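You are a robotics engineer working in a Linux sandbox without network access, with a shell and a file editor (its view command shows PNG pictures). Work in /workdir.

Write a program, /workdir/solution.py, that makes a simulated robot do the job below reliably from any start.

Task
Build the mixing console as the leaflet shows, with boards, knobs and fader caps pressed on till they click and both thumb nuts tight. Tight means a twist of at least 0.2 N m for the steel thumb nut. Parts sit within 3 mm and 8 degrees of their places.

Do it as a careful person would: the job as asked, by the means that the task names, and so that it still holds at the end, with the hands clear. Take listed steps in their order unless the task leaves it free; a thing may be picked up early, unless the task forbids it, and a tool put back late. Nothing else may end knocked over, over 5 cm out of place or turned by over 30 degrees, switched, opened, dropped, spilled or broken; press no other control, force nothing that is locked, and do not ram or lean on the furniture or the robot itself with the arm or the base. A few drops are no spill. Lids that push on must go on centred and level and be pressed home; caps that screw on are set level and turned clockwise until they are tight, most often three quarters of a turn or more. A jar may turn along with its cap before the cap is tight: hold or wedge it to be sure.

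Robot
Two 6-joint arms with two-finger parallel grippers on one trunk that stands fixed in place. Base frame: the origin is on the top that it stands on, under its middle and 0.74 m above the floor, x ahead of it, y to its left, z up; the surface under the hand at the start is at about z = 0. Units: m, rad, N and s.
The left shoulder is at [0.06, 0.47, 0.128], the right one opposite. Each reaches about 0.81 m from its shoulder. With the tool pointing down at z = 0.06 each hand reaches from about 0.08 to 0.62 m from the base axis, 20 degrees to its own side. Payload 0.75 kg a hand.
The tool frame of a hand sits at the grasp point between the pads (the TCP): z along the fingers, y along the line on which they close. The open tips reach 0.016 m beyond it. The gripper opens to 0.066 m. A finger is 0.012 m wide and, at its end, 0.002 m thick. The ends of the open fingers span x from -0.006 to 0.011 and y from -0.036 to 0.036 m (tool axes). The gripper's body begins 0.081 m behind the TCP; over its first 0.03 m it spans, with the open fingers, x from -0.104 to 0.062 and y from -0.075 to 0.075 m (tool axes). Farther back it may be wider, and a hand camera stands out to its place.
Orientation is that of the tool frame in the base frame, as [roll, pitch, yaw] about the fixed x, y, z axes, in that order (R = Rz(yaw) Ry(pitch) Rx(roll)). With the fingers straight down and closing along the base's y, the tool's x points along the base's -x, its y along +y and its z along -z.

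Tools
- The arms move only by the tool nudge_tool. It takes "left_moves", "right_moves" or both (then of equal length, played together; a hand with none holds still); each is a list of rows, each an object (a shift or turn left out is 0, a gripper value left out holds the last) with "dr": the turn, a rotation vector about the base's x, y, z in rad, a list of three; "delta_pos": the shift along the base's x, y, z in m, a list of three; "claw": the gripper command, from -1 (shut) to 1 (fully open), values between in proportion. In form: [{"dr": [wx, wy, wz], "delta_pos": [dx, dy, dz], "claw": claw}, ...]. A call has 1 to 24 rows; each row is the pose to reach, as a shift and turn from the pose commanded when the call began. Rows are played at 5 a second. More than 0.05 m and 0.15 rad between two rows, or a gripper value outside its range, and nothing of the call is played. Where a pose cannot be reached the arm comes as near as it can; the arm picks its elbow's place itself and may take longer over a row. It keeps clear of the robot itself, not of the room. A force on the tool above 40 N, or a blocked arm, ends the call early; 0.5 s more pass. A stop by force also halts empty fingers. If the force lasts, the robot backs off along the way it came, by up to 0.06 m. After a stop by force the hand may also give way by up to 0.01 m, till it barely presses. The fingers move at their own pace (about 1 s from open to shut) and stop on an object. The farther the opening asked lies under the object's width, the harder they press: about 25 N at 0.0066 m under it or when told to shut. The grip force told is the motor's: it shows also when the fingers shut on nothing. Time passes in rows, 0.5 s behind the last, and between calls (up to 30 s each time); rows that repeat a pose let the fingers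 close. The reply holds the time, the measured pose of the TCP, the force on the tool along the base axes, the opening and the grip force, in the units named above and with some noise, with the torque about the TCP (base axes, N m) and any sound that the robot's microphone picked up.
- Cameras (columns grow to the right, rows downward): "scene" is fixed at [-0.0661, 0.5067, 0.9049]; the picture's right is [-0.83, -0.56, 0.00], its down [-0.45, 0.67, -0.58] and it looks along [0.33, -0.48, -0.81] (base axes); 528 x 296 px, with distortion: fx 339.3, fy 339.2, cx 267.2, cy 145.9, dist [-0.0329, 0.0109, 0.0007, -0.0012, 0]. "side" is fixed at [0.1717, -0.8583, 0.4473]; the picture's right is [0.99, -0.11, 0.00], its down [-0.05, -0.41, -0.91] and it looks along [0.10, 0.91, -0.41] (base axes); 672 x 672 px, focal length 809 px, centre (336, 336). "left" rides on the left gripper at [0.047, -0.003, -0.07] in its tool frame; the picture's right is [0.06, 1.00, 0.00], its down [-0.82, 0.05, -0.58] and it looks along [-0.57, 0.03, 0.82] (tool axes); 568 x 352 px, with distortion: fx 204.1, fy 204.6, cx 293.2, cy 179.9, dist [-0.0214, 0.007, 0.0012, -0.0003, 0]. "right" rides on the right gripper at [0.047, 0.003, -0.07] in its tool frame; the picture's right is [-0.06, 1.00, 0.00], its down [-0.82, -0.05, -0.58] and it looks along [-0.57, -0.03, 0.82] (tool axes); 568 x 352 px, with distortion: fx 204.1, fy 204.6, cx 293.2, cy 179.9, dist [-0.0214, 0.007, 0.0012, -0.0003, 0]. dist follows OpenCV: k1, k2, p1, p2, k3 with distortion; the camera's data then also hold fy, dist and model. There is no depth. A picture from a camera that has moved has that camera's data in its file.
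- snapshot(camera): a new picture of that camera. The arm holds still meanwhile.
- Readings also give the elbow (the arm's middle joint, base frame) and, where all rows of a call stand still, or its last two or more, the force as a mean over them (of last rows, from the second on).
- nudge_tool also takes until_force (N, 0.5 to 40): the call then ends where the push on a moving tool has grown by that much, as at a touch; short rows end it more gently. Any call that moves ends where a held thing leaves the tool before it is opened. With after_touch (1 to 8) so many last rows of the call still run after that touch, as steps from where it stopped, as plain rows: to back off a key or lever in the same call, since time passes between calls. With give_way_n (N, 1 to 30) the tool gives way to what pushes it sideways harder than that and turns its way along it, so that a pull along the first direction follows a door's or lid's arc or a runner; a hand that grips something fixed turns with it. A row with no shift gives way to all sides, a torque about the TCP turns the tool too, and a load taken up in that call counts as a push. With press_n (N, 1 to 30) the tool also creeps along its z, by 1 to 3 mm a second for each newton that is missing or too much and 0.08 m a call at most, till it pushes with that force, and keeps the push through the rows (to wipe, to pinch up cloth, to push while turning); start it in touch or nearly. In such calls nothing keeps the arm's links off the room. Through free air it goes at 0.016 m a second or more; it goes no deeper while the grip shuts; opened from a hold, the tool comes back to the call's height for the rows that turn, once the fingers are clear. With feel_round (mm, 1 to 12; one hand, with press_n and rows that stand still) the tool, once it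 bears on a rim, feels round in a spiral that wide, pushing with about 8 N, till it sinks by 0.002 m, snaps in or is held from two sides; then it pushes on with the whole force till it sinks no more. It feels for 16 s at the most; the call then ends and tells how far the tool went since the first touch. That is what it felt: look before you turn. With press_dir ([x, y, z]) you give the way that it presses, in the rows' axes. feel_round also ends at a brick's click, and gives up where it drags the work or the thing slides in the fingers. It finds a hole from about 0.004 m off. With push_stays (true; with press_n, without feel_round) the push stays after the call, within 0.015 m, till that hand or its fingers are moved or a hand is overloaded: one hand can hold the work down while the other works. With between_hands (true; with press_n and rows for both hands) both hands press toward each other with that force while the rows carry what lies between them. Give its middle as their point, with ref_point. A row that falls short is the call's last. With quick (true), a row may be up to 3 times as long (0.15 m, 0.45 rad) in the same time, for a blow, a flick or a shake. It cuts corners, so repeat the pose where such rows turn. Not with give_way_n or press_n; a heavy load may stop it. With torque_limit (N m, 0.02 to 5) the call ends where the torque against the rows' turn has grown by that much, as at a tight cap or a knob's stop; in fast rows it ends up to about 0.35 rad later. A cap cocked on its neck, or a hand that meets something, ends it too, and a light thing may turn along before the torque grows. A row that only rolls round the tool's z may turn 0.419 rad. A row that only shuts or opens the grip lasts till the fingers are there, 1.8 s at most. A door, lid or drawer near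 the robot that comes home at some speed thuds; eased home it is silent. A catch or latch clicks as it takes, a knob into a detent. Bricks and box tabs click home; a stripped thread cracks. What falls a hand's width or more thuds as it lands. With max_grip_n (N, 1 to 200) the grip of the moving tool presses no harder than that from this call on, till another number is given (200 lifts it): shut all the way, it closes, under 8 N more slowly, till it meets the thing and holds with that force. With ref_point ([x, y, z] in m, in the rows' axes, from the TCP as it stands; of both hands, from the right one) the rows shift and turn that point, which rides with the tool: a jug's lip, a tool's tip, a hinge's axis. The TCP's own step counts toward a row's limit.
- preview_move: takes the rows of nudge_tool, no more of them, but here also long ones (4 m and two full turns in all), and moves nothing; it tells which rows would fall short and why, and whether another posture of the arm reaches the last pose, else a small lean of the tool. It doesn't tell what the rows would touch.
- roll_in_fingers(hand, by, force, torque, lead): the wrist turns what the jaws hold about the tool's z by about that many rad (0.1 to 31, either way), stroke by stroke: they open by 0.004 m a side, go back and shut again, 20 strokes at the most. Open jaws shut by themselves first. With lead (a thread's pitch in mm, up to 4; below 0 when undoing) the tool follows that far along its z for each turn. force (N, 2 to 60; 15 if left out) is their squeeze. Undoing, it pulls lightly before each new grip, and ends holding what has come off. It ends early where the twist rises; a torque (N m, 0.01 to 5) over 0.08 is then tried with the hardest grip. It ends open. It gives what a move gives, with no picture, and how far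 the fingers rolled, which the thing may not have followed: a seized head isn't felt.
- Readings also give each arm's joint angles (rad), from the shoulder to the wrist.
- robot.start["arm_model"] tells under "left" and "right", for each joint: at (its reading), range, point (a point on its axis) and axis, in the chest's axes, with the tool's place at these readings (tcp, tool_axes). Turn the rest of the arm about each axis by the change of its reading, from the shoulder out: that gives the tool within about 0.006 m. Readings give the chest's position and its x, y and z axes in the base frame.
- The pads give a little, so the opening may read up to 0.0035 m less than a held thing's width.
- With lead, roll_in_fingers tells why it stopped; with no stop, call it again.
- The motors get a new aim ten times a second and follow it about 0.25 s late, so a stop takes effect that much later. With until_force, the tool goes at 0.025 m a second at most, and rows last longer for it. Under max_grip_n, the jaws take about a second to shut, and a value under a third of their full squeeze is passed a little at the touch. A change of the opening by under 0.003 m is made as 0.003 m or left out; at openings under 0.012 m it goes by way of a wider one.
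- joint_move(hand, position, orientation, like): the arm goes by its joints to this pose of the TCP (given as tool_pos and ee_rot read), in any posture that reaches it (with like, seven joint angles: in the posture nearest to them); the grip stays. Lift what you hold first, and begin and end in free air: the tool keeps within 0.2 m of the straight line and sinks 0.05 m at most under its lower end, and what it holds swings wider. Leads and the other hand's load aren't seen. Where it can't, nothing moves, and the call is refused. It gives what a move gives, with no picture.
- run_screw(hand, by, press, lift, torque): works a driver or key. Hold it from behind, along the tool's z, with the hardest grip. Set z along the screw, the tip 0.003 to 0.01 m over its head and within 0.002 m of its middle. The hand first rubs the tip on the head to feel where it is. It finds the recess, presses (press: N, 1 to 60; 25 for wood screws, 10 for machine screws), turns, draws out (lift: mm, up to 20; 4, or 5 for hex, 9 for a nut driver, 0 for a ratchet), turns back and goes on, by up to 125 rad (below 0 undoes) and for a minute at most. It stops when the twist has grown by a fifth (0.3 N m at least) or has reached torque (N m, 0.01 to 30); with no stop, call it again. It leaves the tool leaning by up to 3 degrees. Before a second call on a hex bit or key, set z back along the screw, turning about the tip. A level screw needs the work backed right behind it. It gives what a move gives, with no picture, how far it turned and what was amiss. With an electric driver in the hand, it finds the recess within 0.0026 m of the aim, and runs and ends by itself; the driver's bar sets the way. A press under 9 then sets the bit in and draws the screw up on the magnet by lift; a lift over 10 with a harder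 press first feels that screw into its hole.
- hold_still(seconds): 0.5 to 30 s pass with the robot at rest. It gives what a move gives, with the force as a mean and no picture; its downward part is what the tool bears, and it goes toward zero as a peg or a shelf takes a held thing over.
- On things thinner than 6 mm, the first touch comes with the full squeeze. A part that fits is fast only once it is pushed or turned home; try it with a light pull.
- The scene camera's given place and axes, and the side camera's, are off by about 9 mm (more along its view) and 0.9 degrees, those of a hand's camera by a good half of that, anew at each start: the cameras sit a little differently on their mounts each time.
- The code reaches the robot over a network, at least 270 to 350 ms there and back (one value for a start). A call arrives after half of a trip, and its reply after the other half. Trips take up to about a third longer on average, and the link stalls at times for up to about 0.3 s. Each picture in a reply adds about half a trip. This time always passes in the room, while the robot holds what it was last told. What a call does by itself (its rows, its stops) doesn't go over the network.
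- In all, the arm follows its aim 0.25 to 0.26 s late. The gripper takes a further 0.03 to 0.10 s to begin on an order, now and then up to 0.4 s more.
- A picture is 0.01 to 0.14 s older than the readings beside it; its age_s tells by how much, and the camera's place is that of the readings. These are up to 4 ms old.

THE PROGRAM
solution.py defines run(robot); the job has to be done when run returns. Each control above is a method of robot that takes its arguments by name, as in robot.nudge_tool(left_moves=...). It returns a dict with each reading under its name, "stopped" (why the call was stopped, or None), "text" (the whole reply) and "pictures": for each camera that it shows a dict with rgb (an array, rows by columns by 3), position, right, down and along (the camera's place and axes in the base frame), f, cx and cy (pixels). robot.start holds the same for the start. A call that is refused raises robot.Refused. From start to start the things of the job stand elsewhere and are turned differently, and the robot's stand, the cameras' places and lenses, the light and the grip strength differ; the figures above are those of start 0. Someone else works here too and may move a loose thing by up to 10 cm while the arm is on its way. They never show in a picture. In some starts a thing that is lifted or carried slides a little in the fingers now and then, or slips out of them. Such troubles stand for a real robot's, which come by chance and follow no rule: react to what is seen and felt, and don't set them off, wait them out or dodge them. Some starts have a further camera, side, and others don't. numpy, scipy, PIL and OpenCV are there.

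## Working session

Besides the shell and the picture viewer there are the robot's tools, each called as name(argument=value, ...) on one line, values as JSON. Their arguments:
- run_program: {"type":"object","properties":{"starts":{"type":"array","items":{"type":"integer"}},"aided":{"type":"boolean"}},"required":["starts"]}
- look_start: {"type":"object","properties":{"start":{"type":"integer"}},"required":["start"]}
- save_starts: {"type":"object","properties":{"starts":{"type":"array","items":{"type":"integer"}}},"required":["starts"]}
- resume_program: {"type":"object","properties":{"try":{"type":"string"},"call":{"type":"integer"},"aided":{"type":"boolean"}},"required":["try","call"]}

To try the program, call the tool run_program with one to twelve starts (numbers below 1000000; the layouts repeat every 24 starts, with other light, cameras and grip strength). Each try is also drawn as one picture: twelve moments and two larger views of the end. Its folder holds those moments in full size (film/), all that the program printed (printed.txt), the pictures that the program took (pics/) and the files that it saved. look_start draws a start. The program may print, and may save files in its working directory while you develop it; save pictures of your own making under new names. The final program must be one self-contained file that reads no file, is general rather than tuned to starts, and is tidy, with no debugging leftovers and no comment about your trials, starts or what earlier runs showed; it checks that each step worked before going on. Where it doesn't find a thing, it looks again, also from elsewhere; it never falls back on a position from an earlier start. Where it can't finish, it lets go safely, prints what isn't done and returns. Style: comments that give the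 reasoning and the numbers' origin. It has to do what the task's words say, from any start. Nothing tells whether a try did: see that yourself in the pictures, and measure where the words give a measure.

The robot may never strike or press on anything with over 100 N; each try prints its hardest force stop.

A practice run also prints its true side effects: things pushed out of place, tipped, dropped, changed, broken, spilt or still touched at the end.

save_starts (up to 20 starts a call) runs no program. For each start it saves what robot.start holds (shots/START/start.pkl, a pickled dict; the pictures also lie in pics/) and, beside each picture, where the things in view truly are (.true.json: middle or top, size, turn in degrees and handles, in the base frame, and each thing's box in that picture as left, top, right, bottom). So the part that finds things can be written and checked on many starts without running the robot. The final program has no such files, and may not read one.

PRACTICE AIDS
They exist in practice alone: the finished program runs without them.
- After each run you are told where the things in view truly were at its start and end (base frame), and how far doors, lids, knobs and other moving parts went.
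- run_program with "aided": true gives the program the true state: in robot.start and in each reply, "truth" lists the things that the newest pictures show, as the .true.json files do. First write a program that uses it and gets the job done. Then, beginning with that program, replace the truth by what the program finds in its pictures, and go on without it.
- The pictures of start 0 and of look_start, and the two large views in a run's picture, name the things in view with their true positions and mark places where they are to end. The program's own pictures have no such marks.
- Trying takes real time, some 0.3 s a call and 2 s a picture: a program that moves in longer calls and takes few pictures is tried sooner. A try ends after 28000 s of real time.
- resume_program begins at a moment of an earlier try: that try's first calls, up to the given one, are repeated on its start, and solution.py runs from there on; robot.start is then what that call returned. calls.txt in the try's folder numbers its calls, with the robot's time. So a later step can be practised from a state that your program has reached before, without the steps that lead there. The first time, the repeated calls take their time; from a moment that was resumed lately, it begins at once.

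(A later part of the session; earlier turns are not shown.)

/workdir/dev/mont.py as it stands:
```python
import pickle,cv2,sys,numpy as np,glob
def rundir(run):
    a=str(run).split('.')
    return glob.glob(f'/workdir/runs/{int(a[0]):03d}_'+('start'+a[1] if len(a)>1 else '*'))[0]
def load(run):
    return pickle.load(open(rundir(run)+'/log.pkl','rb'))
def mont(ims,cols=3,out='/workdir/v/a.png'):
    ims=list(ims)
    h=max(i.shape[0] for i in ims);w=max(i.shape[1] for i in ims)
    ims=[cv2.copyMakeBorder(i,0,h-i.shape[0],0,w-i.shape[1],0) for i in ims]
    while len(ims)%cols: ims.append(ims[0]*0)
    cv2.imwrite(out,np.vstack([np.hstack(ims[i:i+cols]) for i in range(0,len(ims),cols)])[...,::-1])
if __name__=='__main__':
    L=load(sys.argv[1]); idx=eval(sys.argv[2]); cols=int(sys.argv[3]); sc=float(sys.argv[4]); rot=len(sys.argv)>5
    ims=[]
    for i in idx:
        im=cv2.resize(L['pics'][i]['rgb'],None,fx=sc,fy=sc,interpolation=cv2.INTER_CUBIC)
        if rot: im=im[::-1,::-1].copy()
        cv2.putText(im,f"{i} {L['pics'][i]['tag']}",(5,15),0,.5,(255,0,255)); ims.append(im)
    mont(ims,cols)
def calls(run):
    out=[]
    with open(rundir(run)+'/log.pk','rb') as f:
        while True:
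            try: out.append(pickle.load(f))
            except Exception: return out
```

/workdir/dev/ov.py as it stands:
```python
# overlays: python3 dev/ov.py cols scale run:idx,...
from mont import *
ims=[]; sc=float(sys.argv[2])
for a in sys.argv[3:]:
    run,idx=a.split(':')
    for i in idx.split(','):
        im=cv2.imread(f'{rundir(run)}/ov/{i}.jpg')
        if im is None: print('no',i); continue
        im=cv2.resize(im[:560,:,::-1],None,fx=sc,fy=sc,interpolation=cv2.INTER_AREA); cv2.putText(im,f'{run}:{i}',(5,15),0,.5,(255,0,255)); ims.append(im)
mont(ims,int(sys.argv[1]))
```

```bash
cd /workdir; cat src/j_sight.py src/k_plan.py dev/dbg.py
```

```text
# ---------------------------------------------------------------------------
# Finding the things and keeping track of them.
# ---------------------------------------------------------------------------

# A thing looks the same after this turn.
PERIODS = {"cap": np.pi, "knob": DEG, "nut": DEG}
# Turned end for end about this y, a thing looks nearly the same: its fader or its dial stays in place.
FALSE_MIDDLES = {"board": -13 * MM, "meter": 1.5 * MM}


class Part(Node):
    def __init__(self, belief, kind, shape, colour=None):
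        super().__init__(belief, np.eye(4), np.zeros((6, 6)))
        self.kind, self.shape, self.colour = kind, shape, colour
        self.name = f"{colour} {kind}" if colour else kind
        self.period = PERIODS.get(kind, 2 * np.pi)
        self.rest = LEAFLET_REST if kind == "leaflet" else np.eye(4)
        self.pattern = leaflet_pattern() if kind == "leaflet" else pattern_of(shape, self.period)
        self.found = False
        self.leeway = None  # how it may slide unseen

    @property
    def place(self):
        return self.pose[:3, 3]

    @property
    def loose(self):
        return self.parent is None and self.kind not in ("case", "leaflet")

    def lay_down(self, frame, degrees, millimetres):
        """Takes it to lie on the table, about under a pose."""
        flat = frame @ inverse(self.rest)
        doubt = carried(spread([0.05, 0.05, degrees], [millimetres, millimetres, 0.1]), inverse(self.rest))
        # The easel's lean and ledge are known only roughly.
        self.reset(pose(flat[:3, 3] * [1, 1, 0], yaw=yaw_of(flat)) @ self.rest,
                   doubt + spread(2, 3) * (self.kind == "leaflet"))
        self.found, self.leeway = True, spread([0, 0, min(8, 0.25 / self.shape.radius)], [4, 4, 0])


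class Sight:
    def __init__(self, link, belief):
        self.link, self.belief = link, belief
        # Large things come first, so that no corner of them is taken for a small one.
        things = [("case", case_shape()), ("leaflet", leaflet_shape()), ("plate", plate_shape())]
        things += [("board", board_shape(colour), name) for name, colour in COLOURS.items()]
        things += [("meter", meter_shape())] + [("cap", cap_shape(colour), name) for name, colour in COLOURS.items()]
        things += [("nut", nut_shape())] * len(STUDS) + [("knob", knob_shape())] * len(LANES)
        self.parts = [Part(belief, *thing) for thing in things]

    def check_mount(self, arm, view):
        """Finds how the camera sits on the hand from where it sees the fingers."""
        frame, covariance = self.belief.expect(arm.tool, arm.camera)

        def make_trace(tool):
            return finger_trace(view, tool, arm.opening)

        start = search(view, make_trace, frame, covariance)
        fit = fit_edges(view, make_trace, start, frame, covariance + spread(0.1, 0.3), (12, 6, 3))
        note("mount", arm.hand, fit.share, fit.count)  #DEV
        if fit.share > 0.6:
            self.belief.learn(arm.tool, arm.camera, fit)

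    def snap(self, arm, calibrate=False):
        view = arm.take_picture(self.link.call("snapshot", camera=arm.hand)["pictures"][arm.hand])
        if calibrate:
            self.check_mount(arm, view)
        hide_fingers(view, inverse(arm.camera.frame), arm.opening)
        return view

    def join(self, part, whole):
        """From now on a part is seen as a piece of another."""
        whole.shape = whole.shape.joined(part.shape, apply(inverse(whole.pose), part.place))
        whole.pattern = pattern_of(whole.shape)
        self.parts.remove(part)

    def neighbours(self, arm, part, frame):
        """The other parts that may hide a part or lie behind it, with their poses in the camera's frame."""
        camera, middle, result = inverse(arm.camera.pose), apply(frame, part.shape.centre), []
        for other in self.parts:
            if other.found and other is not part:
                seen = camera @ other.pose
                centre = apply(seen, other.shape.centre)
                apart = norm(centre / norm(centre) - middle / norm(middle))
                if apart < 1.2 * (other.shape.radius / norm(centre) + part.shape.radius / norm(middle)):
                    result.append((other, seen))
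        return result

    def fit(self, arm, view, part, frame, covariance):
        others = self.neighbours(arm, part, frame)

        def make_trace(guess):
            # Most of an error is the camera's, so all that isn't in the hand shares it.
            shared = guess @ inverse(frame)
            bodies = [(other.shape, seen if arm.held in (part, other) else shared @ seen) for other, seen in others]
            return trace(view, part.shape, guess, bodies, MAT)

        start = search(view, make_trace, frame, covariance)
        # A wide reach mends a poor start, but may lure a good one to other edges.
        fit = max((fit_edges(view, make_trace, start, frame, 2 * covariance + spread(0.3, 0.5), reaches)
                   for reaches in ((6, 3), (2, 2))), key=lambda fit: fit.share)
        # Blur makes a thing seem up to half a pixel larger or smaller, and so nearer or farther.
        eye = inverse(fit.frame)[:3, 3]
        error = 0.4 * norm(eye) / (view.focal[0] * part.shape.radius)
        fit.inexact = fit.inexact + spread(1.5 * error / DEG, 0)
        # A held part shows the same error in picture after picture, so each counts for less.
        fit.inexact[3:, 3:] += np.outer(eye, eye) * error ** 2 * (6 if part is arm.held else 1)
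        fit.moved = twist_of(inverse(frame) @ fit.frame); part.last = arm.camera.frame[:3, :3] @ (fit.frame - frame)[:3, 3] * 1e3  #DEV
        return fit

    def track(self, arm, view, part):
        """Looks for a part where it is expected or may have slid to; None if too little of it shows."""
        frame, covariance = self.belief.expect(part, arm.camera)
        fit, leeway, slid = self.fit(arm, view, part, frame, covariance), part.leeway, False
        DBG.fits.append((part, fit))  #DEV
        if fit.count < 10:
            return None
        if leeway is not None and (fit.share < 0.65 or fit.gain(frame, covariance, leeway) > 3):
            wider = self.fit(arm, view, part, frame, covariance + leeway)
            slid = wider.count >= 12 and wider.share > max(0.65, fit.share - 0.02)
            slid = slid and wider.gain(frame, covariance, leeway) > 3
            if slid:
                note("  SLID", part.name, fit.share, wider.share, wider.gain(frame, covariance, leeway), wider.moved * U); DBG.fits[-1] = part, wider  #DEV
                part.loosen(leeway)
                fit = wider
        if fit.share > 0.55:
            self.belief.learn(part, arm.camera, fit)
        return bool(fit.share > 0.55)

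    def check_way_round(self, arm, view, part):
        """Tries a part that has a near twin the other way round too, and keeps the better."""
        if part.kind in FALSE_MIDDLES:
            frame = inverse(arm.camera.pose) @ part.pose
            twin = frame @ pose([0, 2 * FALSE_MIDDLES[part.kind], 0], yaw=np.pi)
            same, other = (self.fit(arm, view, part, guess, spread([0.3, 0.3, 1], [1, 1.5, 0.5])) for guess in (frame, twin))
            note("  way round", part.name, same.share, other.share)  #DEV
            if other.share > same.share:
                part.lay_down(arm.camera.pose @ other.frame, 20, 50)
                self.belief.learn(part, arm.camera, other)

    def find(self, arm, view, part):
        """Searches the mat for a part: first by its colours, then by its edges."""
        camera, covariance = self.belief.expect(arm.camera, None)
        room, pattern, tilt = inverse(camera), part.pattern, np.sqrt(np.trace(covariance[:3, :3]) / 3)
        doubt = carried(spread(np.array([tilt, tilt, 0.7 * pattern.step / pattern.radius]) / DEG,
                               np.array([0.7, 0.7, 0.1]) * pattern.step / MM), inverse(part.rest))
        # A cut-off corner of a large thing can look like a small one, so those have to show whole.
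        least_shown, least_score = (np.interp(pattern.radius, (0.04, 0.12), ends) for ends in ((0.93, 0.5), (0.45, 0.25)))
        fits = []
        for score, place in pattern.spot(view, room, camera[:3, 3], 1.15 * camera[2, 3], 5):
            frame, points = room @ place @ part.rest, apply(room @ place, pattern.points)
            bodies = [(other.shape, seen) for other, seen in self.neighbours(arm, part, frame)]
            taken = cast_all(bodies, points.mean(axis=0, keepdims=True), MAT)[0][0]
            if score > least_score and np.isinf(taken) and view.shows(view.project(points)).mean() > least_shown:
                eye = np.r_[0, 0, 0, inverse(frame)[:3, 3]]
                fit = self.fit(arm, view, part, frame, doubt + np.outer(eye, eye) * (0.01 + tilt) ** 2)
                DBG.cands.append((part.name, score, fit.share, fit.count, place[:2, 3]))  #DEV
                if fit.share > 0.7:
                    fits.append((score * fit.share ** 4, fit))
        if fits:
            fit = max(fits, key=lambda pair: pair[0])[1]
            part.lay_down(camera @ fit.frame, 20, 50)
            self.belief.learn(part, arm.camera, fit)
            DBG.fits.append((part, fit)); check(part, "found")  #DEV

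    def look(self, arm, parts):
        """Takes a picture and tracks some parts in it."""
        view = self.snap(arm)
        result = {part: self.track(arm, view, part) for part in parts}; show(view); return result  #DEV
        return {part: self.track(arm, view, part) for part in parts}

    def take_stock(self, arm, view, parts=None):
        """Checks that the things in view are still there, and searches it for the missing ones."""
        view.tints = tint_picture(view)
        lying = [part for part in parts or self.parts if part.parent is None]
        for part in lying:
            offset = part.place - arm.camera.pose[:3, 3]
            if part.found and part.kind != "leaflet" and norm(offset[:2]) < part.shape.radius - offset[2]:
                shown = view.shows(view.project(apply(inverse(arm.camera.pose) @ part.pose, part.shape.skin))).mean()
                if shown > 0.35 and self.track(arm, view, part) is False and part.loose and shown > 0.7:
                    note("  GONE", part.name)  #DEV
                    part.found = False
        for part in lying:
            if not part.found:
                self.find(arm, view, part)
        show(view)  #DEV


# ---------------------------------------------------------------------------
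# Choosing arm, grip and way, by reach and by room for the hand.
# ---------------------------------------------------------------------------

# The hand behind its fingers (mm, tool axes; middles and half sizes): the
# fingers' rails, the block opposite the camera, the camera, the wrist.
HAND_BOXES = np.array([[[0, 0, -115], [38, 75, 34]], [[-60, 0, -118], [58, 27, 34]],
                       [[48, 0, -92], [22, 25, 32]], [[0, 0, -180], [40, 40, 50]]]) * MM
# The robot's own post with its pole, and the feet of the arms.
STAND = Shape([cylinder(0, 0, 98, 0, 70, BLACK)] + [cylinder(60, y, 215, 0, 25, BLACK) for y in (470, -470)]
              + [cylinder(-0.1 * z, 0, 44, z, z + 15, BLACK) for z in range(70, 400, 30)]
              + [cylinder(60, y, 130, z, z + 20, BLACK) for y in (470, -470) for z in range(25, 160, 40)])
TRAVEL_HEIGHT = 0.072  # under a carried part: the console is 55 mm high at its handles
OVERVIEW_HEIGHT = 0.12  # of an empty hand's TCP: a whole board shows from there
APPROACH = 0.03  # the last of the way to a grip or a seat is straight down
Grip = collections.namedtuple("Grip", "frame width cost")  # the tool's pose in a part's frame
Plan = collections.namedtuple("Plan", "cost arm grip opening end")


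def tool_at(tip, yaw=0.0, lean=0.0):
    """The tool's pose from where its fingertips are. A lean leaves the pads upright."""
    return pose(tip, turn(UP * yaw) @ DOWN @ turn([0, lean, 0])) @ pose(-UP * TIP)


def grips_of(part):
    """The pads touch near their tips, so those reach far down: a part then pivots least."""
    round_about = range(0, 360, 30)
    # For each way to grip: the tips' place (mm), the width there (mm), the yaws, a cost.
    ways = {"meter": [((0, 0, 8), 48, (90, 270), 0)],
            "board": [((0, 6, 4.5), 12, (90, 270), 0)],  # by the fader's body, near the middle
            "plate": [((x, 0.3 * y, 18), 10.5, (90, 270), 0) for x, y in HANDLES],
            "cap": [((0, 0, 4), 13.8, (90, 270), 0), ((0, 0, 4), 21.9, (0, 180), 0.15)],
            "knob": [((0, 0, 5), 18, round_about, 0)],
            "nut": [((0, 0, 5), 24.2, round_about, 0)]}[part.kind]
    leans = (0,) if part.kind == "plate" else (0, -12, 12, -22, 22)
    return [Grip(tool_at(np.array(tip) * MM, yaw * DEG, lean * DEG), width * MM, cost + (lean / 30) ** 2)
            for tip, width, yaws, cost in ways for yaw in yaws for lean in leans]


def box_distance(points, middle, half):
    beyond = np.abs(points - middle) - half
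    return (norm(np.maximum(beyond, 0)) + np.minimum(beyond.max(axis=-1), 0)).min(initial=1.0)


def overhead(arm, tool):
    """The pose above a tool pose at which the hand, or the part in it, passes over everything."""
    lack = OVERVIEW_HEIGHT - tool[2, 3]
    if arm.held:
        lack = TRAVEL_HEIGHT - apply(tool @ arm.held.frame, arm.held.shape.corners)[:, 2].min()
    return arm.within_reach(raised(tool, max(0, lack)))


def turns_of(frame, period):
    """The poses in which a thing of some period looks as it does in frame."""
    return [frame @ pose(yaw=yaw) for yaw in np.arange(0, 2 * np.pi - DEG, max(period, 30 * DEG))]


class Planner:
    """Plans among the things as they lie now; part is the one that is to be moved."""

    def __init__(self, arms, parts, part=None):
        self.arms, self.part, self.efforts = arms, part, {}
        self.points = np.vstack([STAND.skin] + [apply(other.pose, other.shape.skin)
                                                for other in parts if other.found and other is not part])
        self.tall = self.points[self.points[:, 2] > 0.045]

    def finger_room(self, tool, opening):
        """Distance to the nearest thing. Each finger widens from its tip as FINGER_EDGES tell."""
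        x, y, z = apply(inverse(tool), self.points[norm(self.points - tool[:3, 3]) < 0.1]).T
        back, out = np.minimum(TIP - z, 0.08), np.abs(y) - opening / 2
        return np.max([-back, x - 9 * MM - 0.2 * back, -x - 5 * MM - 0.365 * back,
                       out - 2 * MM - 0.44 * back, 0.1 * back - out], axis=0).min(initial=1.0)

    def hand_room(self, arm, tool):
        points = apply(inverse(tool), self.tall)
        # The forearm runs from the wrist towards the shoulder, about level.
        wrist = apply(tool, -UP * WRIST_TO_TOOL)
        towards = arm.shoulder - wrist
        forearm = apply(inverse(pose(wrist, yaw=np.arctan2(towards[1], towards[0]))), self.tall)
        return min(box_distance(points[:, None], *HAND_BOXES.transpose(1, 0, 2)),
                   box_distance(forearm[self.tall[:, 2] > 0.17], [0.1, 0, 0], [0.1, 0.025, 0.025]))

    def effort(self, arm, tool, opening):
        """What speaks against working at a pose: 0 if nothing, 1 if it is tight, inf if it can't be."""
        key = arm.hand, round(opening, 4), (tool.round(4) + 0.0).tobytes()
        if key not in self.efforts:
            self.efforts[key] = np.inf
            margin = min(arm.margin(tool), arm.margin(raised(tool, APPROACH)))
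            if margin > 0.02:
                fingers, hand = self.finger_room(tool, opening), self.hand_room(arm, tool)
                if fingers > -2 * MM and hand > 0:
                    lacks = np.maximum(1 - np.array([margin / 0.3, fingers / (4 * MM), hand / 0.025]), 0)
                    self.efforts[key] = lacks ** 2 @ [1, 1.5, 2]
        return self.efforts[key]

    def carry(self, start, ends, arms=None):
        """The best way for one arm to take the part from a pose to one of some others."""
        best = Plan(np.inf, None, None, None, None)
        for arm, grip in itertools.product(arms or self.arms, grips_of(self.part)):
            tool = start @ grip.frame
            # Between close neighbours the fingers open less wide.
            cost, opening = min((self.effort(arm, tool, grip.width + spare) + extra, grip.width + spare)
                                for spare, extra in ((14 * MM, 0), (8 * MM, 0.2)))
            cost += grip.cost
            if cost < best.cost:
                roll = arm.angles_for(tool)[5]
                for index, end in enumerate(ends):
                    total = cost + self.effort(arm, end @ grip.frame, grip.width + 8 * MM)
                    if total < best.cost:
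                        total += 0.02 * abs(roll) + 0.05 * abs(arm.angles_for(end @ grip.frame)[5] - roll)
                        best = min(best, Plan(total, arm, grip, opening, index), key=lambda plan: plan.cost)
        return best

    def free_places(self, places):
        """Poses of the part at some places on the table where it has room, the roomiest first."""
        shape, result = self.part.shape, []
        for place in places:
            near = self.points[norm(self.points[:, :2] - place[:2]) < shape.radius + 0.04] * [1, 1, 0]
            for yaw in np.arange(0, min(self.part.period, np.pi), np.pi / 4):
                frame = pose(place, yaw=yaw)
                room = box_distance(apply(inverse(frame), near), shape.centre, shape.high - shape.centre)
                if room > 0.01 and min(norm(place[:2] - arm.shoulder[:2]) for arm in self.arms) > 0.18:
                    result.append((min(room, 0.035) - 0.1 * norm(place - places.mean(axis=0)), frame))
        return [frame for _, frame in sorted(result, key=lambda pair: -pair[0])]

    def relay(self, start, ends):
        """The best way to lay the part down between the arms, for a second grip: a plan and that pose."""
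        best, place = Plan(np.inf, None, None, None, None), None
        for free in self.free_places(grid([0.07, -0.1], [0.35, 0.1], 0.02).reshape(-1, 3))[:8]:
            for stop in turns_of(free, np.pi)[:1 + (self.part.period > np.pi)]:
                stops = turns_of(stop, self.part.period)
                first = self.carry(start, stops)
                if first.cost < best.cost:
                    cost = first.cost + self.carry(stop, ends).cost
                    if cost < best.cost:
                        best, place = first._replace(cost=cost), stops[first.end]
        return best, place

    def viewpoint(self, arm, spot, height):
        """A tool pose that has a spot on the table in the part of the picture above the fingers."""
        options = []
        for lean, aside in itertools.product((5, -12, 25), (0, -0.2, 0.3, 0.6, 0.9)):
            # That part's middle is 11 degrees off the tool's axis.
            eye = spot + height * np.array([np.tan((lean - 11) * DEG), aside * np.sign(arm.shoulder[1] - spot[1]), 1])
            tool = pose(eye, DOWN @ turn([0, lean * DEG, 0])) @ pose(-arm.camera.frame[:3, 3])
            options.append((self.effort(arm, tool, FULL_OPENING) + abs(lean - 5) / 100 + abs(aside) / 2, tool))
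        cost, tool = min(options, key=lambda option: option[0])
        return tool if cost < np.inf else None

    def way_room(self, arm, stops):
        room = 1.0
        for start, end in zip(stops, stops[1:]):
            start, end = arm.angles_for(start), arm.angles_for(end)
            way = None if start is None or end is None else way_between(start, end, 12)
            if way is None:
                return -1.0
            for angles in way:
                tool = arm.base.frame @ forward(angles + arm.joints.errors)[0]
                room = min(room, self.hand_room(arm, tool), self.finger_room(tool, arm.opening),
                           0.018 + 0.1 * arm.margin(tool))
                if arm.held:
                    shape, points = arm.held.shape, apply(inverse(tool @ arm.held.frame), self.tall)
                    room = min(room, box_distance(points, shape.centre, shape.high - shape.centre))
        return room

    def route(self, arm, start, goal):
        """Stops from one high pose to another: straight, or by a roomier spot where the hand turns."""
        enough = min(0.018, self.way_room(arm, [start, start]), self.way_room(arm, [goal, goal])) - 0.004
        best, middle = (self.way_room(arm, [start, goal]), [goal]), (start[:3, 3] + goal[:3, 3]) / 2
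        offsets = sorted(itertools.product((0, -0.07, 0.07, -0.14, 0.14), (0, -0.08, 0.08), (0, 0.08)), key=norm)
        for offset in offsets:
            stops = [pose(middle + offset, start[:3, :3]), pose(middle + offset, goal[:3, :3]), goal]
            if best[0] < enough and min(map(arm.margin, stops[:2])) > 0:
                best = max(best, (self.way_room(arm, [start] + stops), stops), key=lambda pair: pair[0])
        note("  route", best[0] * 1e3, enough * 1e3, len(best[1])) if len(best[1]) > 1 or best[0] < 0.01 else None  #DEV
        return best[1]


# ---- development helpers ----
import os, pickle, time, traceback, io, sys, json, types
np.set_printoptions(precision=1, suppress=True, linewidth=220)
cv2.setNumThreads(1)
U = np.r_[[1 / DEG] * 3, [1e3] * 3]
class DBG: n = 0; truth = None; t = 0; fits = []; cands = []; moves = []; stop_at = None; setbacks = 0; limit = 3
def note(*a):
    print(f"[{DBG.n} {DBG.t:.0f}s]", *[round(float(x), 2) if isinstance(x, (float, np.floating)) else x for x in a], file=open("notes.txt", "a"))
def show(view, sc=2):
    im = cv2.resize(view.rgb, None, fx=sc, fy=sc, interpolation=cv2.INTER_CUBIC)
    for p, f in DBG.fits:
        if not hasattr(f, 'dev'): continue
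        px, ac = f.dev['edges'].locate(view, f.frame)
        for p, m in zip(px, f.dev['matched']): cv2.circle(im, tuple(int(v) for v in np.rint(((p + .5) * sc - .5) * 8)), 7, (0, 255, 255) if m else (255, 0, 255), -1, cv2.LINE_AA, 3)
    os.makedirs('ov', exist_ok=True); cv2.imwrite(f'ov/{DBG.n}.jpg', im[..., ::-1])
    note('  look', *[f"{p.name} {f.share:.2f}/{f.count} {norm(f.moved[3:]) * 1e3:.1f};" for p, f in DBG.fits if f.count])
    if DBG.cands: note('  cands', *[f"{n} {s:.2f}/{sh:.2f}/{c} {at * 100};" for n, s, sh, c, at in DBG.cands])
    DBG.fits, DBG.cands = [], []
class Spy:
    def __init__(s, robot): s.r = robot; s.start = robot.start; s.Refused = robot.Refused; DBG.truth = robot.start.get('truth')
    def __getattr__(s, name):
        def f(**k):
            r = getattr(s.r, name)(**k); DBG.n += 1; DBG.t = r.get('time_s', DBG.t)
            if r.get('truth'): DBG.truth = r['truth']
            with open('log.pk', 'ab') as o: pickle.dump((DBG.n, name, k, r), o)
            return r
        return f
def kind_of(n):
    for k, v in (('case', 'case'), ('face', 'plate'), ('board', 'board'), ('meter', 'meter'), ('cap', 'cap'), ('knob', 'knob'), ('nut', 'nut')):
        if k in n: return v, (n.split()[0] if v in ('board', 'cap') else None)
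def true_pose(t):
    T = pose([t['centre'][0], t['centre'][1], t['foot_top_z'][0]], yaw=t['yaw'] * DEG)
    return T @ pose([0, -.0015, 0]) if 'case' in t['name'] else T
def check(part, tag=''):
    if not DBG.truth: return
    c = apply(part.pose, part.shape.centre + ([0, .0015, 0] if part.kind == 'case' else 0))
    T = [t for t in DBG.truth if kind_of(t['name']) == (part.kind, part.colour)]
    if not T: return
    t = min(T, key=lambda t: norm(t['centre'] - c))
    note('  CHECK', tag, part.name, 'est', c * 1e3, 'true-est', (t['centre'] - c) * 1e3, 'yaw', yaw_of(part.pose) / DEG, t['yaw'], 'tilt', tilt_of(part.pose) / DEG, t['tilt'])
def said(r):
    keys = ('time_s', 'left_', 'right_', 'chest', 'left joints', 'right joints')
    note('  SAID', r['stopped'], '|', ' / '.join(l for l in r['text'].split('\n') if l and not l.startswith(keys))[:600], {k: v for k, v in r.items() if not k.startswith(keys) and k not in ('text', 'pictures', 'truth', 'stopped')})
def trail(a, r):
    if r['stopped'] or r.get('heard') or 'short' in r['text']: said(r)
class Pk(pickle.Pickler):
    def persistent_id(s, o):
        if type(o) is Spy: return 'robot'
        if isinstance(o, type) and globals().get(o.__name__) is o and o is not Rotation: return o.__name__
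class Stop(BaseException): pass
def save_state(job, tag):
    os.makedirs('st', exist_ok=True)
    with open(f'st/{DBG.n}.pk', 'wb') as f: Pk(f).dump(job)
    open('/workdir/states.txt', 'a').write(json.dumps([DBG.t, DBG.last, os.getcwd(), DBG.n, tag]) + '\n')
    pickle.dump(DBG.moves, open('moves.pk', 'wb'))
    DBG.setbacks += tag == 'setback'
    if tag == DBG.stop_at or DBG.setbacks > DBG.limit: raise Stop()
def load_state(path, robot):
    class Un(pickle.Unpickler):
        def persistent_load(s, i): return robot if i == 'robot' else globals()[i]
    return Un(open(path, 'rb')).load()
def run(robot):
    robot = Spy(robot); DBG.last = None; cfg = json.load(open('/workdir/cfg.json')); DBG.stop_at = cfg.get('stop_at'); DBG.limit = cfg.get('limit', 3)
    pickle.dump(robot.start, open('start.pk', 'wb'))
    try:
        if robot.start.get('time_s', 1) > 0.5:
            job = load_state(cfg['state'], robot); DBG.n = int(os.path.basename(cfg['state'])[:-3]); exec(cfg.get('fix', ''), dict(globals(), job=job))
        else: job = Builder(robot)
        if hasattr(type(robot.r), 'mock'): robot.r.mock(job, globals())
        job.build()
    except Stop: pass
    except Exception: note('CRASH', traceback.format_exc()); print('CRASH', traceback.format_exc()[-300:])
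    note('END cpu', time.process_time()); pickle.dump(DBG.moves, open('moves.pk', 'wb'))
Part.last = None
```

```bash
cd /workdir; cat nt; W=170 ./nt 17.2 0 2000 'SEAT |PECK|SETBACK|press|PLAN' | cut -c1-170 | head -90
```

```text
#!/bin/bash
# nt run.start from to [grep pattern] : notes between two call numbers
d=$(ls -d /workdir/runs/$(printf %03d ${1%%.*})_start${1##*.}); awk -v a=$2 -v b=$3 '/^\[/{n=substr($1,2)+0} n>=a&&n<=b' $d/notes.txt | grep -E "${4:-.}" | sed -E 's/^\[([0-9]+) [0-9]+s\] +/\1 /; s/ +/ /g; s/\[ /[/g; s/ \]/]/g' | cut -c1-${W:-200}
31 SEAT meter
31 PLAN meter 0.33 right open 62.0 grip 0.0 margin 0.56 0.42 None
51 PECK meter [0. 0.] [0.1 -0.2] [-0.3 -0.8 -0. -0.5 0.4 -0.4] [-0.4 0.5]
58 SEAT red board
58 PLAN red board 0.78 right open 26.0 grip 0.16 margin 0.42 0.17 None
80 PECK board [0. 0.] [-0.2 -0.5] [-0.5 -1. -0.1 -0.3 -0.1 2.4] [-0.1 -0.3]
82 press 14 [-1.4 -5.8 8.] [229.1 95.5 31.7] 0
83 press 20 [-1. -5. 16.9] [229.3 95.5 30.6] 1
89 SEAT yellow board
89 PLAN yellow board 0.04 right open 26.0 grip 0.0 margin 0.59 0.42 None
113 PECK board [0. 0.] [0.3 0.8] [-0.5 -1.7 0. -0.1 -0.1 2.] [0.1 0.1]
116 press 14 [0.9 3.1 11.1] [229.3 55.4 33.2] 0
117 press 20 [0.6 2.6 15.3] [229.2 55.4 31.9] 1
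123 SEAT green board
123 PLAN green board 0.04 right open 26.0 grip 0.0 margin 0.51 0.57 None
143 PECK board [0. 0.] [-0.3 0.8] [-0.3 -1. -0.1 0.4 -0.2 2.4] [0.2 -0.4]
146 press 14 [-1.4 -1.8 9.7] [224. 15.9 34.5] 0
147 press 20 [-1.6 -2.9 15.7] [224.1 15.9 34.3] 0
148 press 26 [-0.5 0.8 25.3] [223.6 15.6 33.4] 1
154 SEAT blue board
154 PLAN blue board 0.07 right open 26.0 grip 0.0 margin 0.44 0.64 None
173 PECK board [0. 0.] [0.1 0.3] [-0.4 -1.2 -0.1 0.1 0.3 1.7] [-0.3 -0.1]
175 press 14 [-0.2 -0.4 10.4] [220.2 -24.5 33.9] 0
176 press 20 [-0.8 -1.7 15.9] [220. -24.2 32.9] 1
182 SEAT faceplate
182 PLAN plate 0.05 left open 24.5 grip 0.0 margin 0.47 0.64 None
208 PECK plate [0. 0.] [0.7 0.7] [0.1 1.2 -0. -0.3 -0.3 11.7] [0.3 0.3]
217 SEAT front thumb nut
217 PLAN nut 0.02 right open 38.2 grip 0.0 margin 0.58 0.64 None
239 PECK nut [0. 0.] [0.1 -0.5] [-1.4 1.7 -0.1 0.2 -0.7 5.3] [0.7 -0.2]
312 SEAT rear thumb nut
312 PLAN nut 0.63 right open 38.2 grip 0.54 margin 0.33 0.29 None
331 PECK nut [0. 0.] [0.1 0.2] [-0.5 0.6 -0.1 -0.3 -0.6 4.8] [-0.6 0.]
413 SEAT red board's knob
413 PLAN knob 0.01 left open 32.0 grip 0.0 margin 0.63 0.64 None
431 PECK knob [0. 0.] [0.1 -0.] [0.9 1.7 -0.1 0.2 0.2 5.3] [-0.1 0.3]
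434 press 16 [0.9 -2.1 12.9] [259.7 91.6 55.2] 0
435 press 20 [1.3 -2.6 16.] [259.7 91.9 54.2] 1
441 SEAT yellow board's knob
441 PLAN knob 0.02 left open 32.0 grip 0.0 margin 0.64 0.64 None
462 PECK knob [0. 0.] [-0.1 -0.] [0.5 1.2 0.2 0.5 -0.4 6.4] [-0.6 -0.1]
465 press 16 [0.1 0.3 10.3] [255.3 51.3 54.] 0
466 press 20 [0.3 -1.6 14.4] [255.4 51.6 52.9] 1
472 SEAT green board's knob
472 PLAN knob 0.01 left open 32.0 grip 0.0 margin 0.64 0.64 None
493 PECK knob [0. 0.] [0.2 0.1] [0.8 1.4 -0. 0.1 0.2 4.9] [-0. 0.2]
496 press 16 [-0.7 0.7 11.] [250.8 11.5 54.3] 0
497 press 20 [1.5 -4.1 17.2] [250.3 11.5 53.3] 1
503 SEAT blue board's knob
503 PLAN knob 0.01 left open 32.0 grip 0.0 margin 0.64 0.53 None
526 PECK knob [0. 0.] [0.3 0.3] [-0. -0.2 0.1 0.6 0. 7.2] [-0.6 0.]
529 press 16 [-1.9 3.8 8.7] [245.8 -26.9 55.] 0
530 press 20 [0.4 -0.8 14.9] [245.7 -27. 54.8] 0
531 press 25 [1.1 -2.3 18.9] [245.8 -27.5 53.6] 1
537 SEAT red fader cap
537 PLAN red cap 0.37 right open 35.9 grip 0.31 margin 0.44 0.48 None
558 PECK cap [0. 0.] [-0.1 -0.9] [0.5 0.8 -0.2 -0.3 -0.2 2.4] [0.3 -0.2]
566 SEAT yellow fader cap
566 PLAN yellow cap 0.14 right open 27.8 grip 0.0 margin 0.64 0.46 None
588 PECK cap [0. 0.] [0. -0.1] [0. 1.7 0. -0. -0. 2.3] [0. 0.]
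591 press 10 [-1.9 -5.8 5.6] [201.9 59.2 54.5] 0
592 press 15 [-2.2 -7.3 10.] [201.5 59.1 53.3] 1
598 SEAT green fader cap
598 PLAN green cap 0.03 right open 27.8 grip 0.0 margin 0.64 0.61 None
618 PECK cap [0. 0.] [-0.1 0.1] [0.7 1.4 -0.1 -0.7 -0.4 1.7] [-0.4 -0.7]
620 press 10 [-0.6 -1.8 5.1] [196.3 19.1 53.8] 0
621 press 15 [1. 1.6 11.] [196.6 19.4 52.5] 1
627 SEAT blue fader cap
627 PLAN blue cap 0.04 right open 27.8 grip 0.0 margin 0.58 0.64 None
648 PECK cap [0. 0.] [-0.2 0.6] [0.4 0.5 0.2 2. 0.2 8.6] [0.2 2.]
656 PECK cap [0.8 0.] [0.8 -0.5] [0.3 1.5 0.1 1.8 0.8 8.5] [0.8 1.7]
664 PECK cap [-0.8 0.] [-0.9 0.2] [0. 2.7 0.1 -0.8 -0.3 1.3] [-0.3 -0.8]
666 press 10 [-0.1 -0.5 4.2] [191.7 -20.5 53.] 0
667 press 15 [1.2 4.7 14.6] [191.9 -20. 51.8] 1
```

```bash
cd /workdir; W=260 ./nt 17.7 0 36 'SEARCH|cands|look|GONE' ; cd dev; python3 ov.py 3 0.55 17.7:13,15,17,19,21,23,25,27,29,31,33,35
```

```text
1 look case 0.93/635 3.9;
1 cands case 0.61/0.93/635 [26.7 0.7];
2 look case 0.87/622 43.1;
5 look case 0.92/786 3.1;
7 look case 0.95/684 1.8;
10 look case 0.89/728 5.9;
12 look case 0.90/645 1.6;
12 SEARCH [47.3 0. 0.] 0.37 True ['leaflet']
15 look leaflet 0.76/100 5.8;
15 cands leaflet 0.74/0.76/100 [48.5 -7.1]; leaflet 0.52/0.20/75 [50.4 -5.4]; leaflet 0.41/0.00/0 [75.4 39.3]; leaflet 0.38/0.00/0 [45.4 63.8]; leaflet 0.37/0.05/59 [74.6 33.7];
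15 SEARCH [47. -25. 0.] 0.27 True ['plate', 'red board', 'yellow board', 'green board', 'blue board', 'meter']
18 look meter 0.76/88 4.0;
18 cands plate 0.47/0.07/300 [52.3 -30.8]; plate 0.39/0.15/371 [51.5 -31.]; plate 0.34/0.07/203 [75. -31.8]; meter 0.66/0.76/88 [47.2 -37.9]; meter 0.57/0.52/90 [47.3 -38.7]; meter 0.49/0.25/107 [45.6 -31.4]; nut 0.62/0.45/40 [44.5 -30.8]; nut 0.60/0.38/26 [63
18 SEARCH [34. -25. 0.] 0.27 True ['plate', 'red board', 'yellow board', 'green board', 'blue board', 'red cap']
20 look case 0.85/406 3.3; meter 1.00/22 0.9; red cap 1.00/25 1.9; yellow cap 0.73/26 3.4; green cap 0.91/32 4.1; blue cap 1.00/30 0.7; nut 0.89/30 7.0; nut 0.87/31 11.6;
20 cands plate 0.40/0.03/242 [50.8 -41.1]; plate 0.39/0.11/228 [48.8 -28.3]; plate 0.31/0.09/357 [29.9 -22.9]; red cap 0.77/1.00/25 [38.8 -24.8]; yellow cap 0.60/0.41/32 [31.8 -32.6]; yellow cap 0.57/0.47/30 [29.8 -23.4]; yellow cap 0.57/0.73/26 [29.9 -25.2]; 
20 SEARCH [21. -25. 0.] 0.27 True ['plate', 'red board', 'yellow board', 'green board', 'blue board', 'knob']
22 GONE yellow cap
22 look case 0.89/468 0.9; red cap 0.94/17 0.3; yellow cap 0.23/26 0.8; green cap 0.95/19 0.5; blue cap 0.92/12 0.3; nut 0.74/26 0.5; nut 0.77/22 0.6; green board 0.94/207 14.1;
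22 cands plate 0.46/0.19/144 [48.7 -28.7]; plate 0.36/0.14/344 [17.2 -28.1]; plate 0.33/0.13/147 [46.5 -34.6]; plate 0.31/0.06/319 [28.1 -18.5]; red board 0.42/0.24/223 [18.1 -17.6]; green board 0.61/0.94/207 [20.2 -31.5]; green board 0.50/0.45/208 [20. -31.6]
22 SEARCH [8. -25. 0.] 0.27 True ['plate', 'red board', 'yellow board', 'blue board', 'yellow cap', 'knob']
24 look green board 0.93/157 1.1; red cap 1.00/22 0.3; green cap 1.00/24 0.4; blue cap 1.00/26 0.3; nut 0.78/30 0.5; nut 0.81/31 0.5;
24 cands plate 0.45/0.04/292 [27.8 -15.6]; plate 0.41/0.15/189 [43.1 -26.9]; yellow board 0.50/0.58/168 [25. -23.4]; yellow cap 0.69/0.42/24 [30.6 -32.5]; yellow cap 0.60/0.48/25 [28.7 -25.4]; yellow cap 0.51/0.35/23 [29.5 -23.9]; yellow cap 0.65/0.48/27 [31.7
24 SEARCH [-5. -25. 0.] 0.27 True ['plate', 'red board', 'yellow board', 'blue board', 'yellow cap', 'knob']
26 look red board 0.94/72 3.2;
26 cands red board 0.60/0.94/72 [11.2 -17.9];
26 SEARCH [47. 25. 0.] 0.27 True ['plate', 'yellow board', 'blue board', 'yellow cap', 'knob', 'knob']
29 look knob 0.95/38 7.1; knob 1.00/25 2.6;
29 cands plate 0.56/0.01/322 [54.2 13.]; plate 0.42/0.03/187 [75.2 36.5]; knob 0.75/0.95/38 [45.8 24.1]; knob 0.59/1.00/25 [46.6 29.6]; knob 0.59/1.00/25 [46.6 29.6];
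29 SEARCH [34. 25. 0.] 0.27 True ['plate', 'yellow board', 'blue board', 'yellow cap', 'knob', 'knob']
31 look case 0.93/365 2.1; knob 1.00/12 1.5; knob 0.94/14 0.5; knob 1.00/16 1.5;
31 cands plate 0.46/0.08/332 [31.3 32.]; plate 0.45/0.08/296 [28.9 15.]; plate 0.41/0.03/293 [47.4 18.]; plate 0.44/0.08/358 [28.4 31.]; knob 0.77/1.00/16 [40. 22.8];
31 SEARCH [21. 25. 0.] 0.27 True ['plate', 'yellow board', 'blue board', 'yellow cap', 'knob']
33 look case 0.93/578 1.5; knob 1.00/10 0.1; knob 1.00/13 0.1; plate 1.00/434 2.5;
33 cands plate 0.53/0.37/401 [24.6 30.8]; plate 0.49/1.00/434 [25.1 30.7]; plate 0.40/0.05/325 [26.9 15.1];
33 SEARCH [8. 25. 0.] 0.27 True ['yellow board', 'blue board', 'yellow cap', 'knob']
35 look plate 1.00/400 0.7; knob 1.00/17 0.3;
35 cands knob 0.65/0.30/19 [44.6 10.1]; knob 0.53/0.26/17 [44.3 8.9]; knob 0.49/0.20/30 [3.1 -0.1];
35 SEARCH [-5. 25. 0.] 0.27 True ['yellow board', 'blue board', 'yellow cap', 'knob']
no 13
no 17
no 19
no 21
no 23
no 25
no 27[ WARN:0@0.036] global loadsave.cpp:275 findDecoder imread_('/workdir/runs/017_start7/ov/13.jpg'): can't open/read file: check file path/integrity
[ WARN:0@0.056] global loadsave.cpp:275 findDecoder imread_('/workdir/runs/017_start7/ov/17.jpg'): can't open/read file: check file path/integrity
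[ WARN:0@0.056] global loadsave.cpp:275 findDecoder imread_('/workdir/runs/017_start7/ov/19.jpg'): can't open/read file: check file path/integrity
[ WARN:0@0.056] global loadsave.cpp:275 findDecoder imread_('/workdir/runs/017_start7/ov/21.jpg'): can't open/read file: check file path/integrity
[ WARN:0@0.056] global loadsave.cpp:275 findDecoder imread_('/workdir/runs/017_start7/ov/23.jpg'): can't open/read file: check file path/integrity
[ WARN:0@0.056] global loadsave.cpp:275 findDecoder imread_('/workdir/runs/017_start7/ov/25.jpg'): can't open/read file: check file path/integrity
[ WARN:0@0.056] global loadsave.cpp:275 findDecoder imread_('/workdir/runs/017_start7/ov/27.jpg'): can't open/read file: check file path/integrity
```

View /workdir/v/a.png

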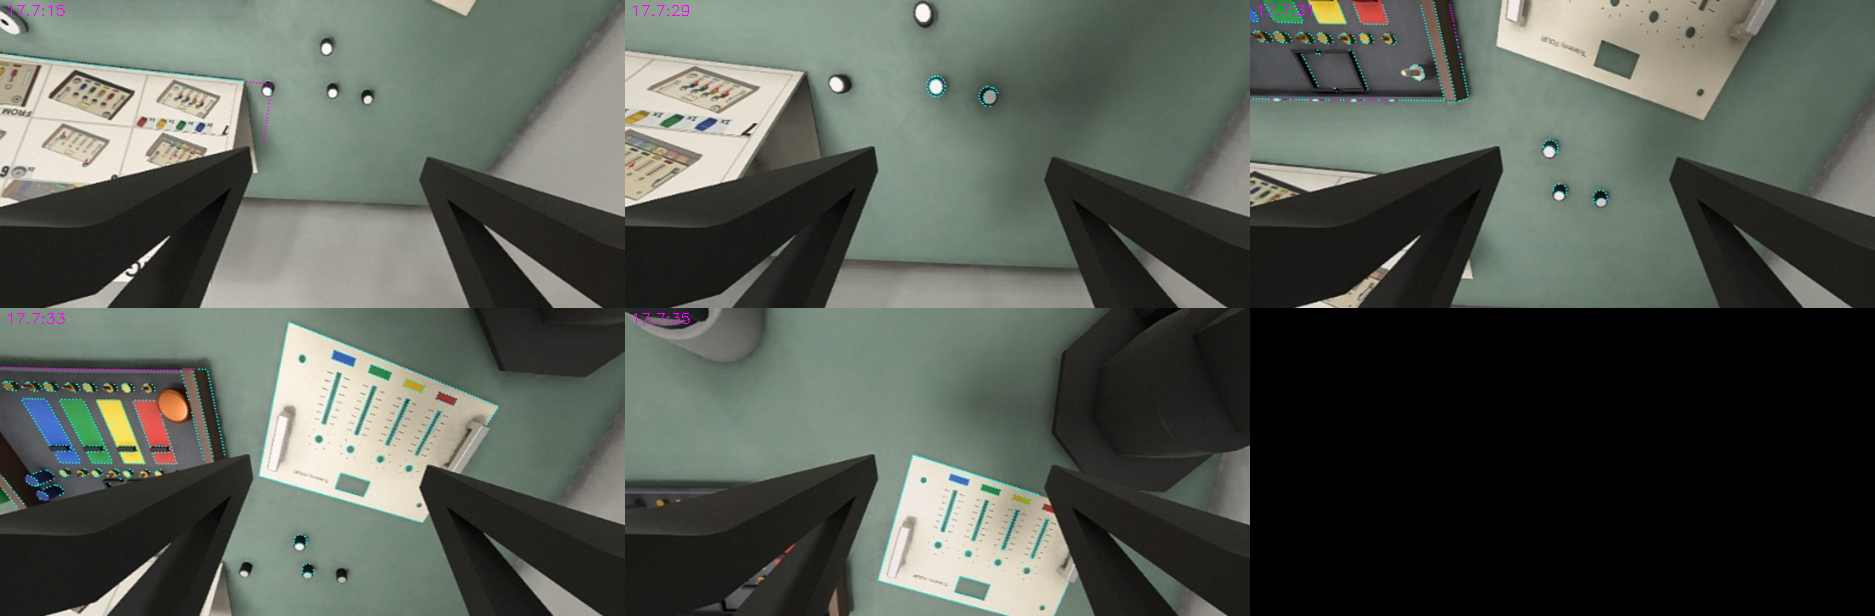

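```bash
cd /workdir/dev; python3 ov.py 2 0.8 17.7:20,22,24,26 2>/dev/null
```

```text
(no output)
```

View /workdir/v/a.png

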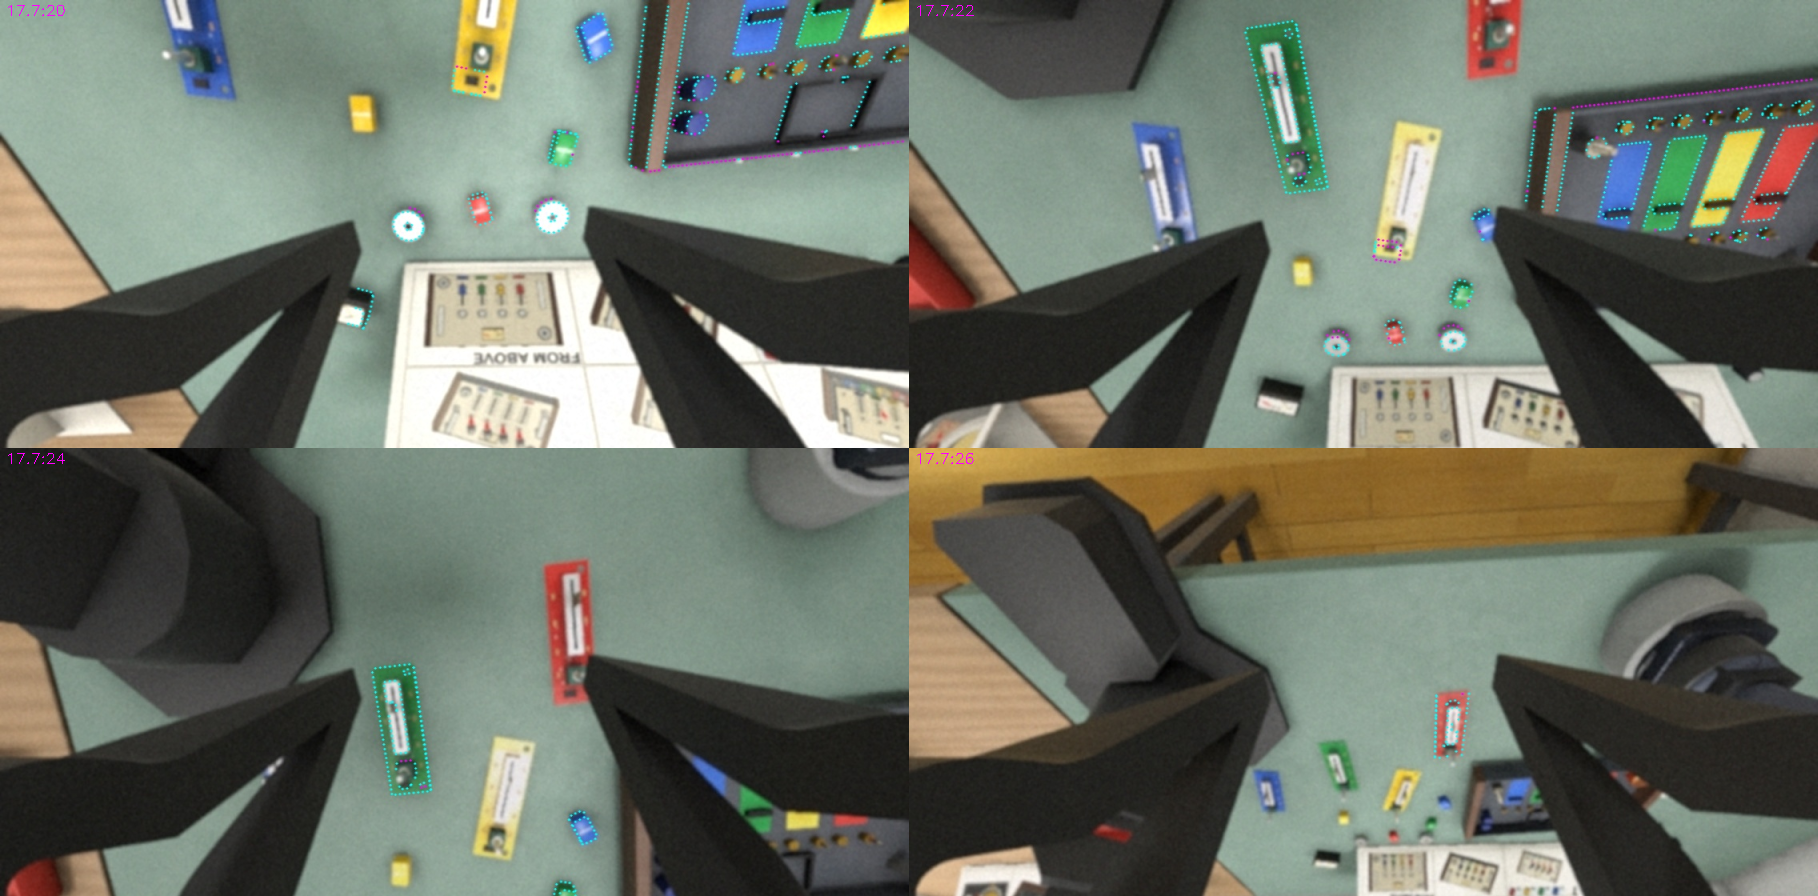

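```bash
cd /workdir; cat dev/lib.py | head -60; cat dev/mv2.py | head -30; cat dev/ed.py; ls runs | tr '\n' ' '; du -sh runs; df -h . | tail -1
```

```text
import os
os.environ["OMP_NUM_THREADS"]=os.environ["OPENBLAS_NUM_THREADS"]="1"
import sys,glob,os,pickle
sys.path.insert(0,'/workdir/dev')
from mont import *
for f in sorted(glob.glob('/workdir/src/[a-y]_*.py')): exec(compile(open(f).read(),f,'exec'))
exec(compile(open('/workdir/dev/dbg.py').read(),'/workdir/dev/dbg.py','exec'))
np.set_printoptions(precision=3,suppress=True,linewidth=200)
from scipy.optimize import least_squares
def campose(p):
    R=np.array([p['right'],p['down'],p['along']]).T; u,_,v=np.linalg.svd(R); return pose(p['position'],u@v)
def toolpose(r,h): return pose(r[h+'_tool_pos'],Rotation.from_euler('xyz',r[h+'_ee_rot']).as_matrix())
SH={'left':np.array([.06,.47,.128]),'right':np.array([.06,-.47,.128])}
U=np.r_[[1/DEG]*3,[1e3]*3]
from lib import *
import sys
np.set_printoptions(precision=1,suppress=True,linewidth=200)
def load(run,N):
    d=rundir(run); out=[]
    with open(d+'/log.pk','rb') as f:
        while len(out)<N:
            try: n,name,k,r=pickle.load(f)
            except EOFError: break
            r.pop('pictures',None); out.append((n,name,k,r))
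    return pickle.load(open(d+'/start.pk','rb')),out
if __name__=='__main__':
  st,L=load(sys.argv[1],int(sys.argv[2])); h='right'
  C=pose(-SH[h])@toolpose(st,h); rows=[]
  for n,name,k,r in L:
    if name=='nudge_tool' and h+'_moves' in k:
        m=k[h+'_moves'][-1]; C=stepped(C,np.r_[m['dr'],m['delta_pos']]); T=pose(-SH[h])@toolpose(r,h)
        if r['stopped']: print('stop',n); break
        rows.append((n,C,T,np.array(r[h+'_joint angles'])))
  def res(x):
    out=[]
    for n,C,T,j in rows:
        a=backward(stepped(C,x[:6])); q=backward(T)
        out.append((a-q) if a is not None else np.ones(6)*.1)
    return np.array(out)
  def f(x):
    R=res(x).copy(); reach=np.array([norm(T[:2,3]) for _,_,T,_ in rows]); R[:,1]-=x[6]+x[7]*reach; R[:,2]-=x[8]
    return (R/np.array([2.5,15,5,3,4,3.5])*1e3).ravel()
  x=least_squares(f,np.zeros(9),loss='soft_l1').x; print(x*1e3); R=res(x)
  fm=lambda v:' '.join(f'{a*1e3:6.1f}' for a in v)
def sub(f,a,b,n=1):
    f='/workdir/'+f; s=open(f).read(); assert a in s,(f,a); open(f,'w').write(s.replace(a,b,n))
def between(f,a,z,b):
    f='/workdir/'+f; s=open(f).read(); i=s.index(a); j=s.index(z,i) if z else len(s); open(f,'w').write(s[:i]+b+s[j:])
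004_start0 005_start0 006_start2 006_start20 006_start3 006_start7 007_start2 007_start20 008_start0 008_start2 008_start20 008_start3 009_start1 009_start4 009_start5 009_start9 010_start1 010_start9 011_start2 011_start20 011_start3 012_start1 013_start0 013_start2 013_start5 014_start2 014_start5 015_start2 015_start23 015_start5 015_start7 016_start5 017_start2 017_start23 017_start7 017_start9 2.7G	runs
/dev/vda        252G  4.5G   77G   6% /
```

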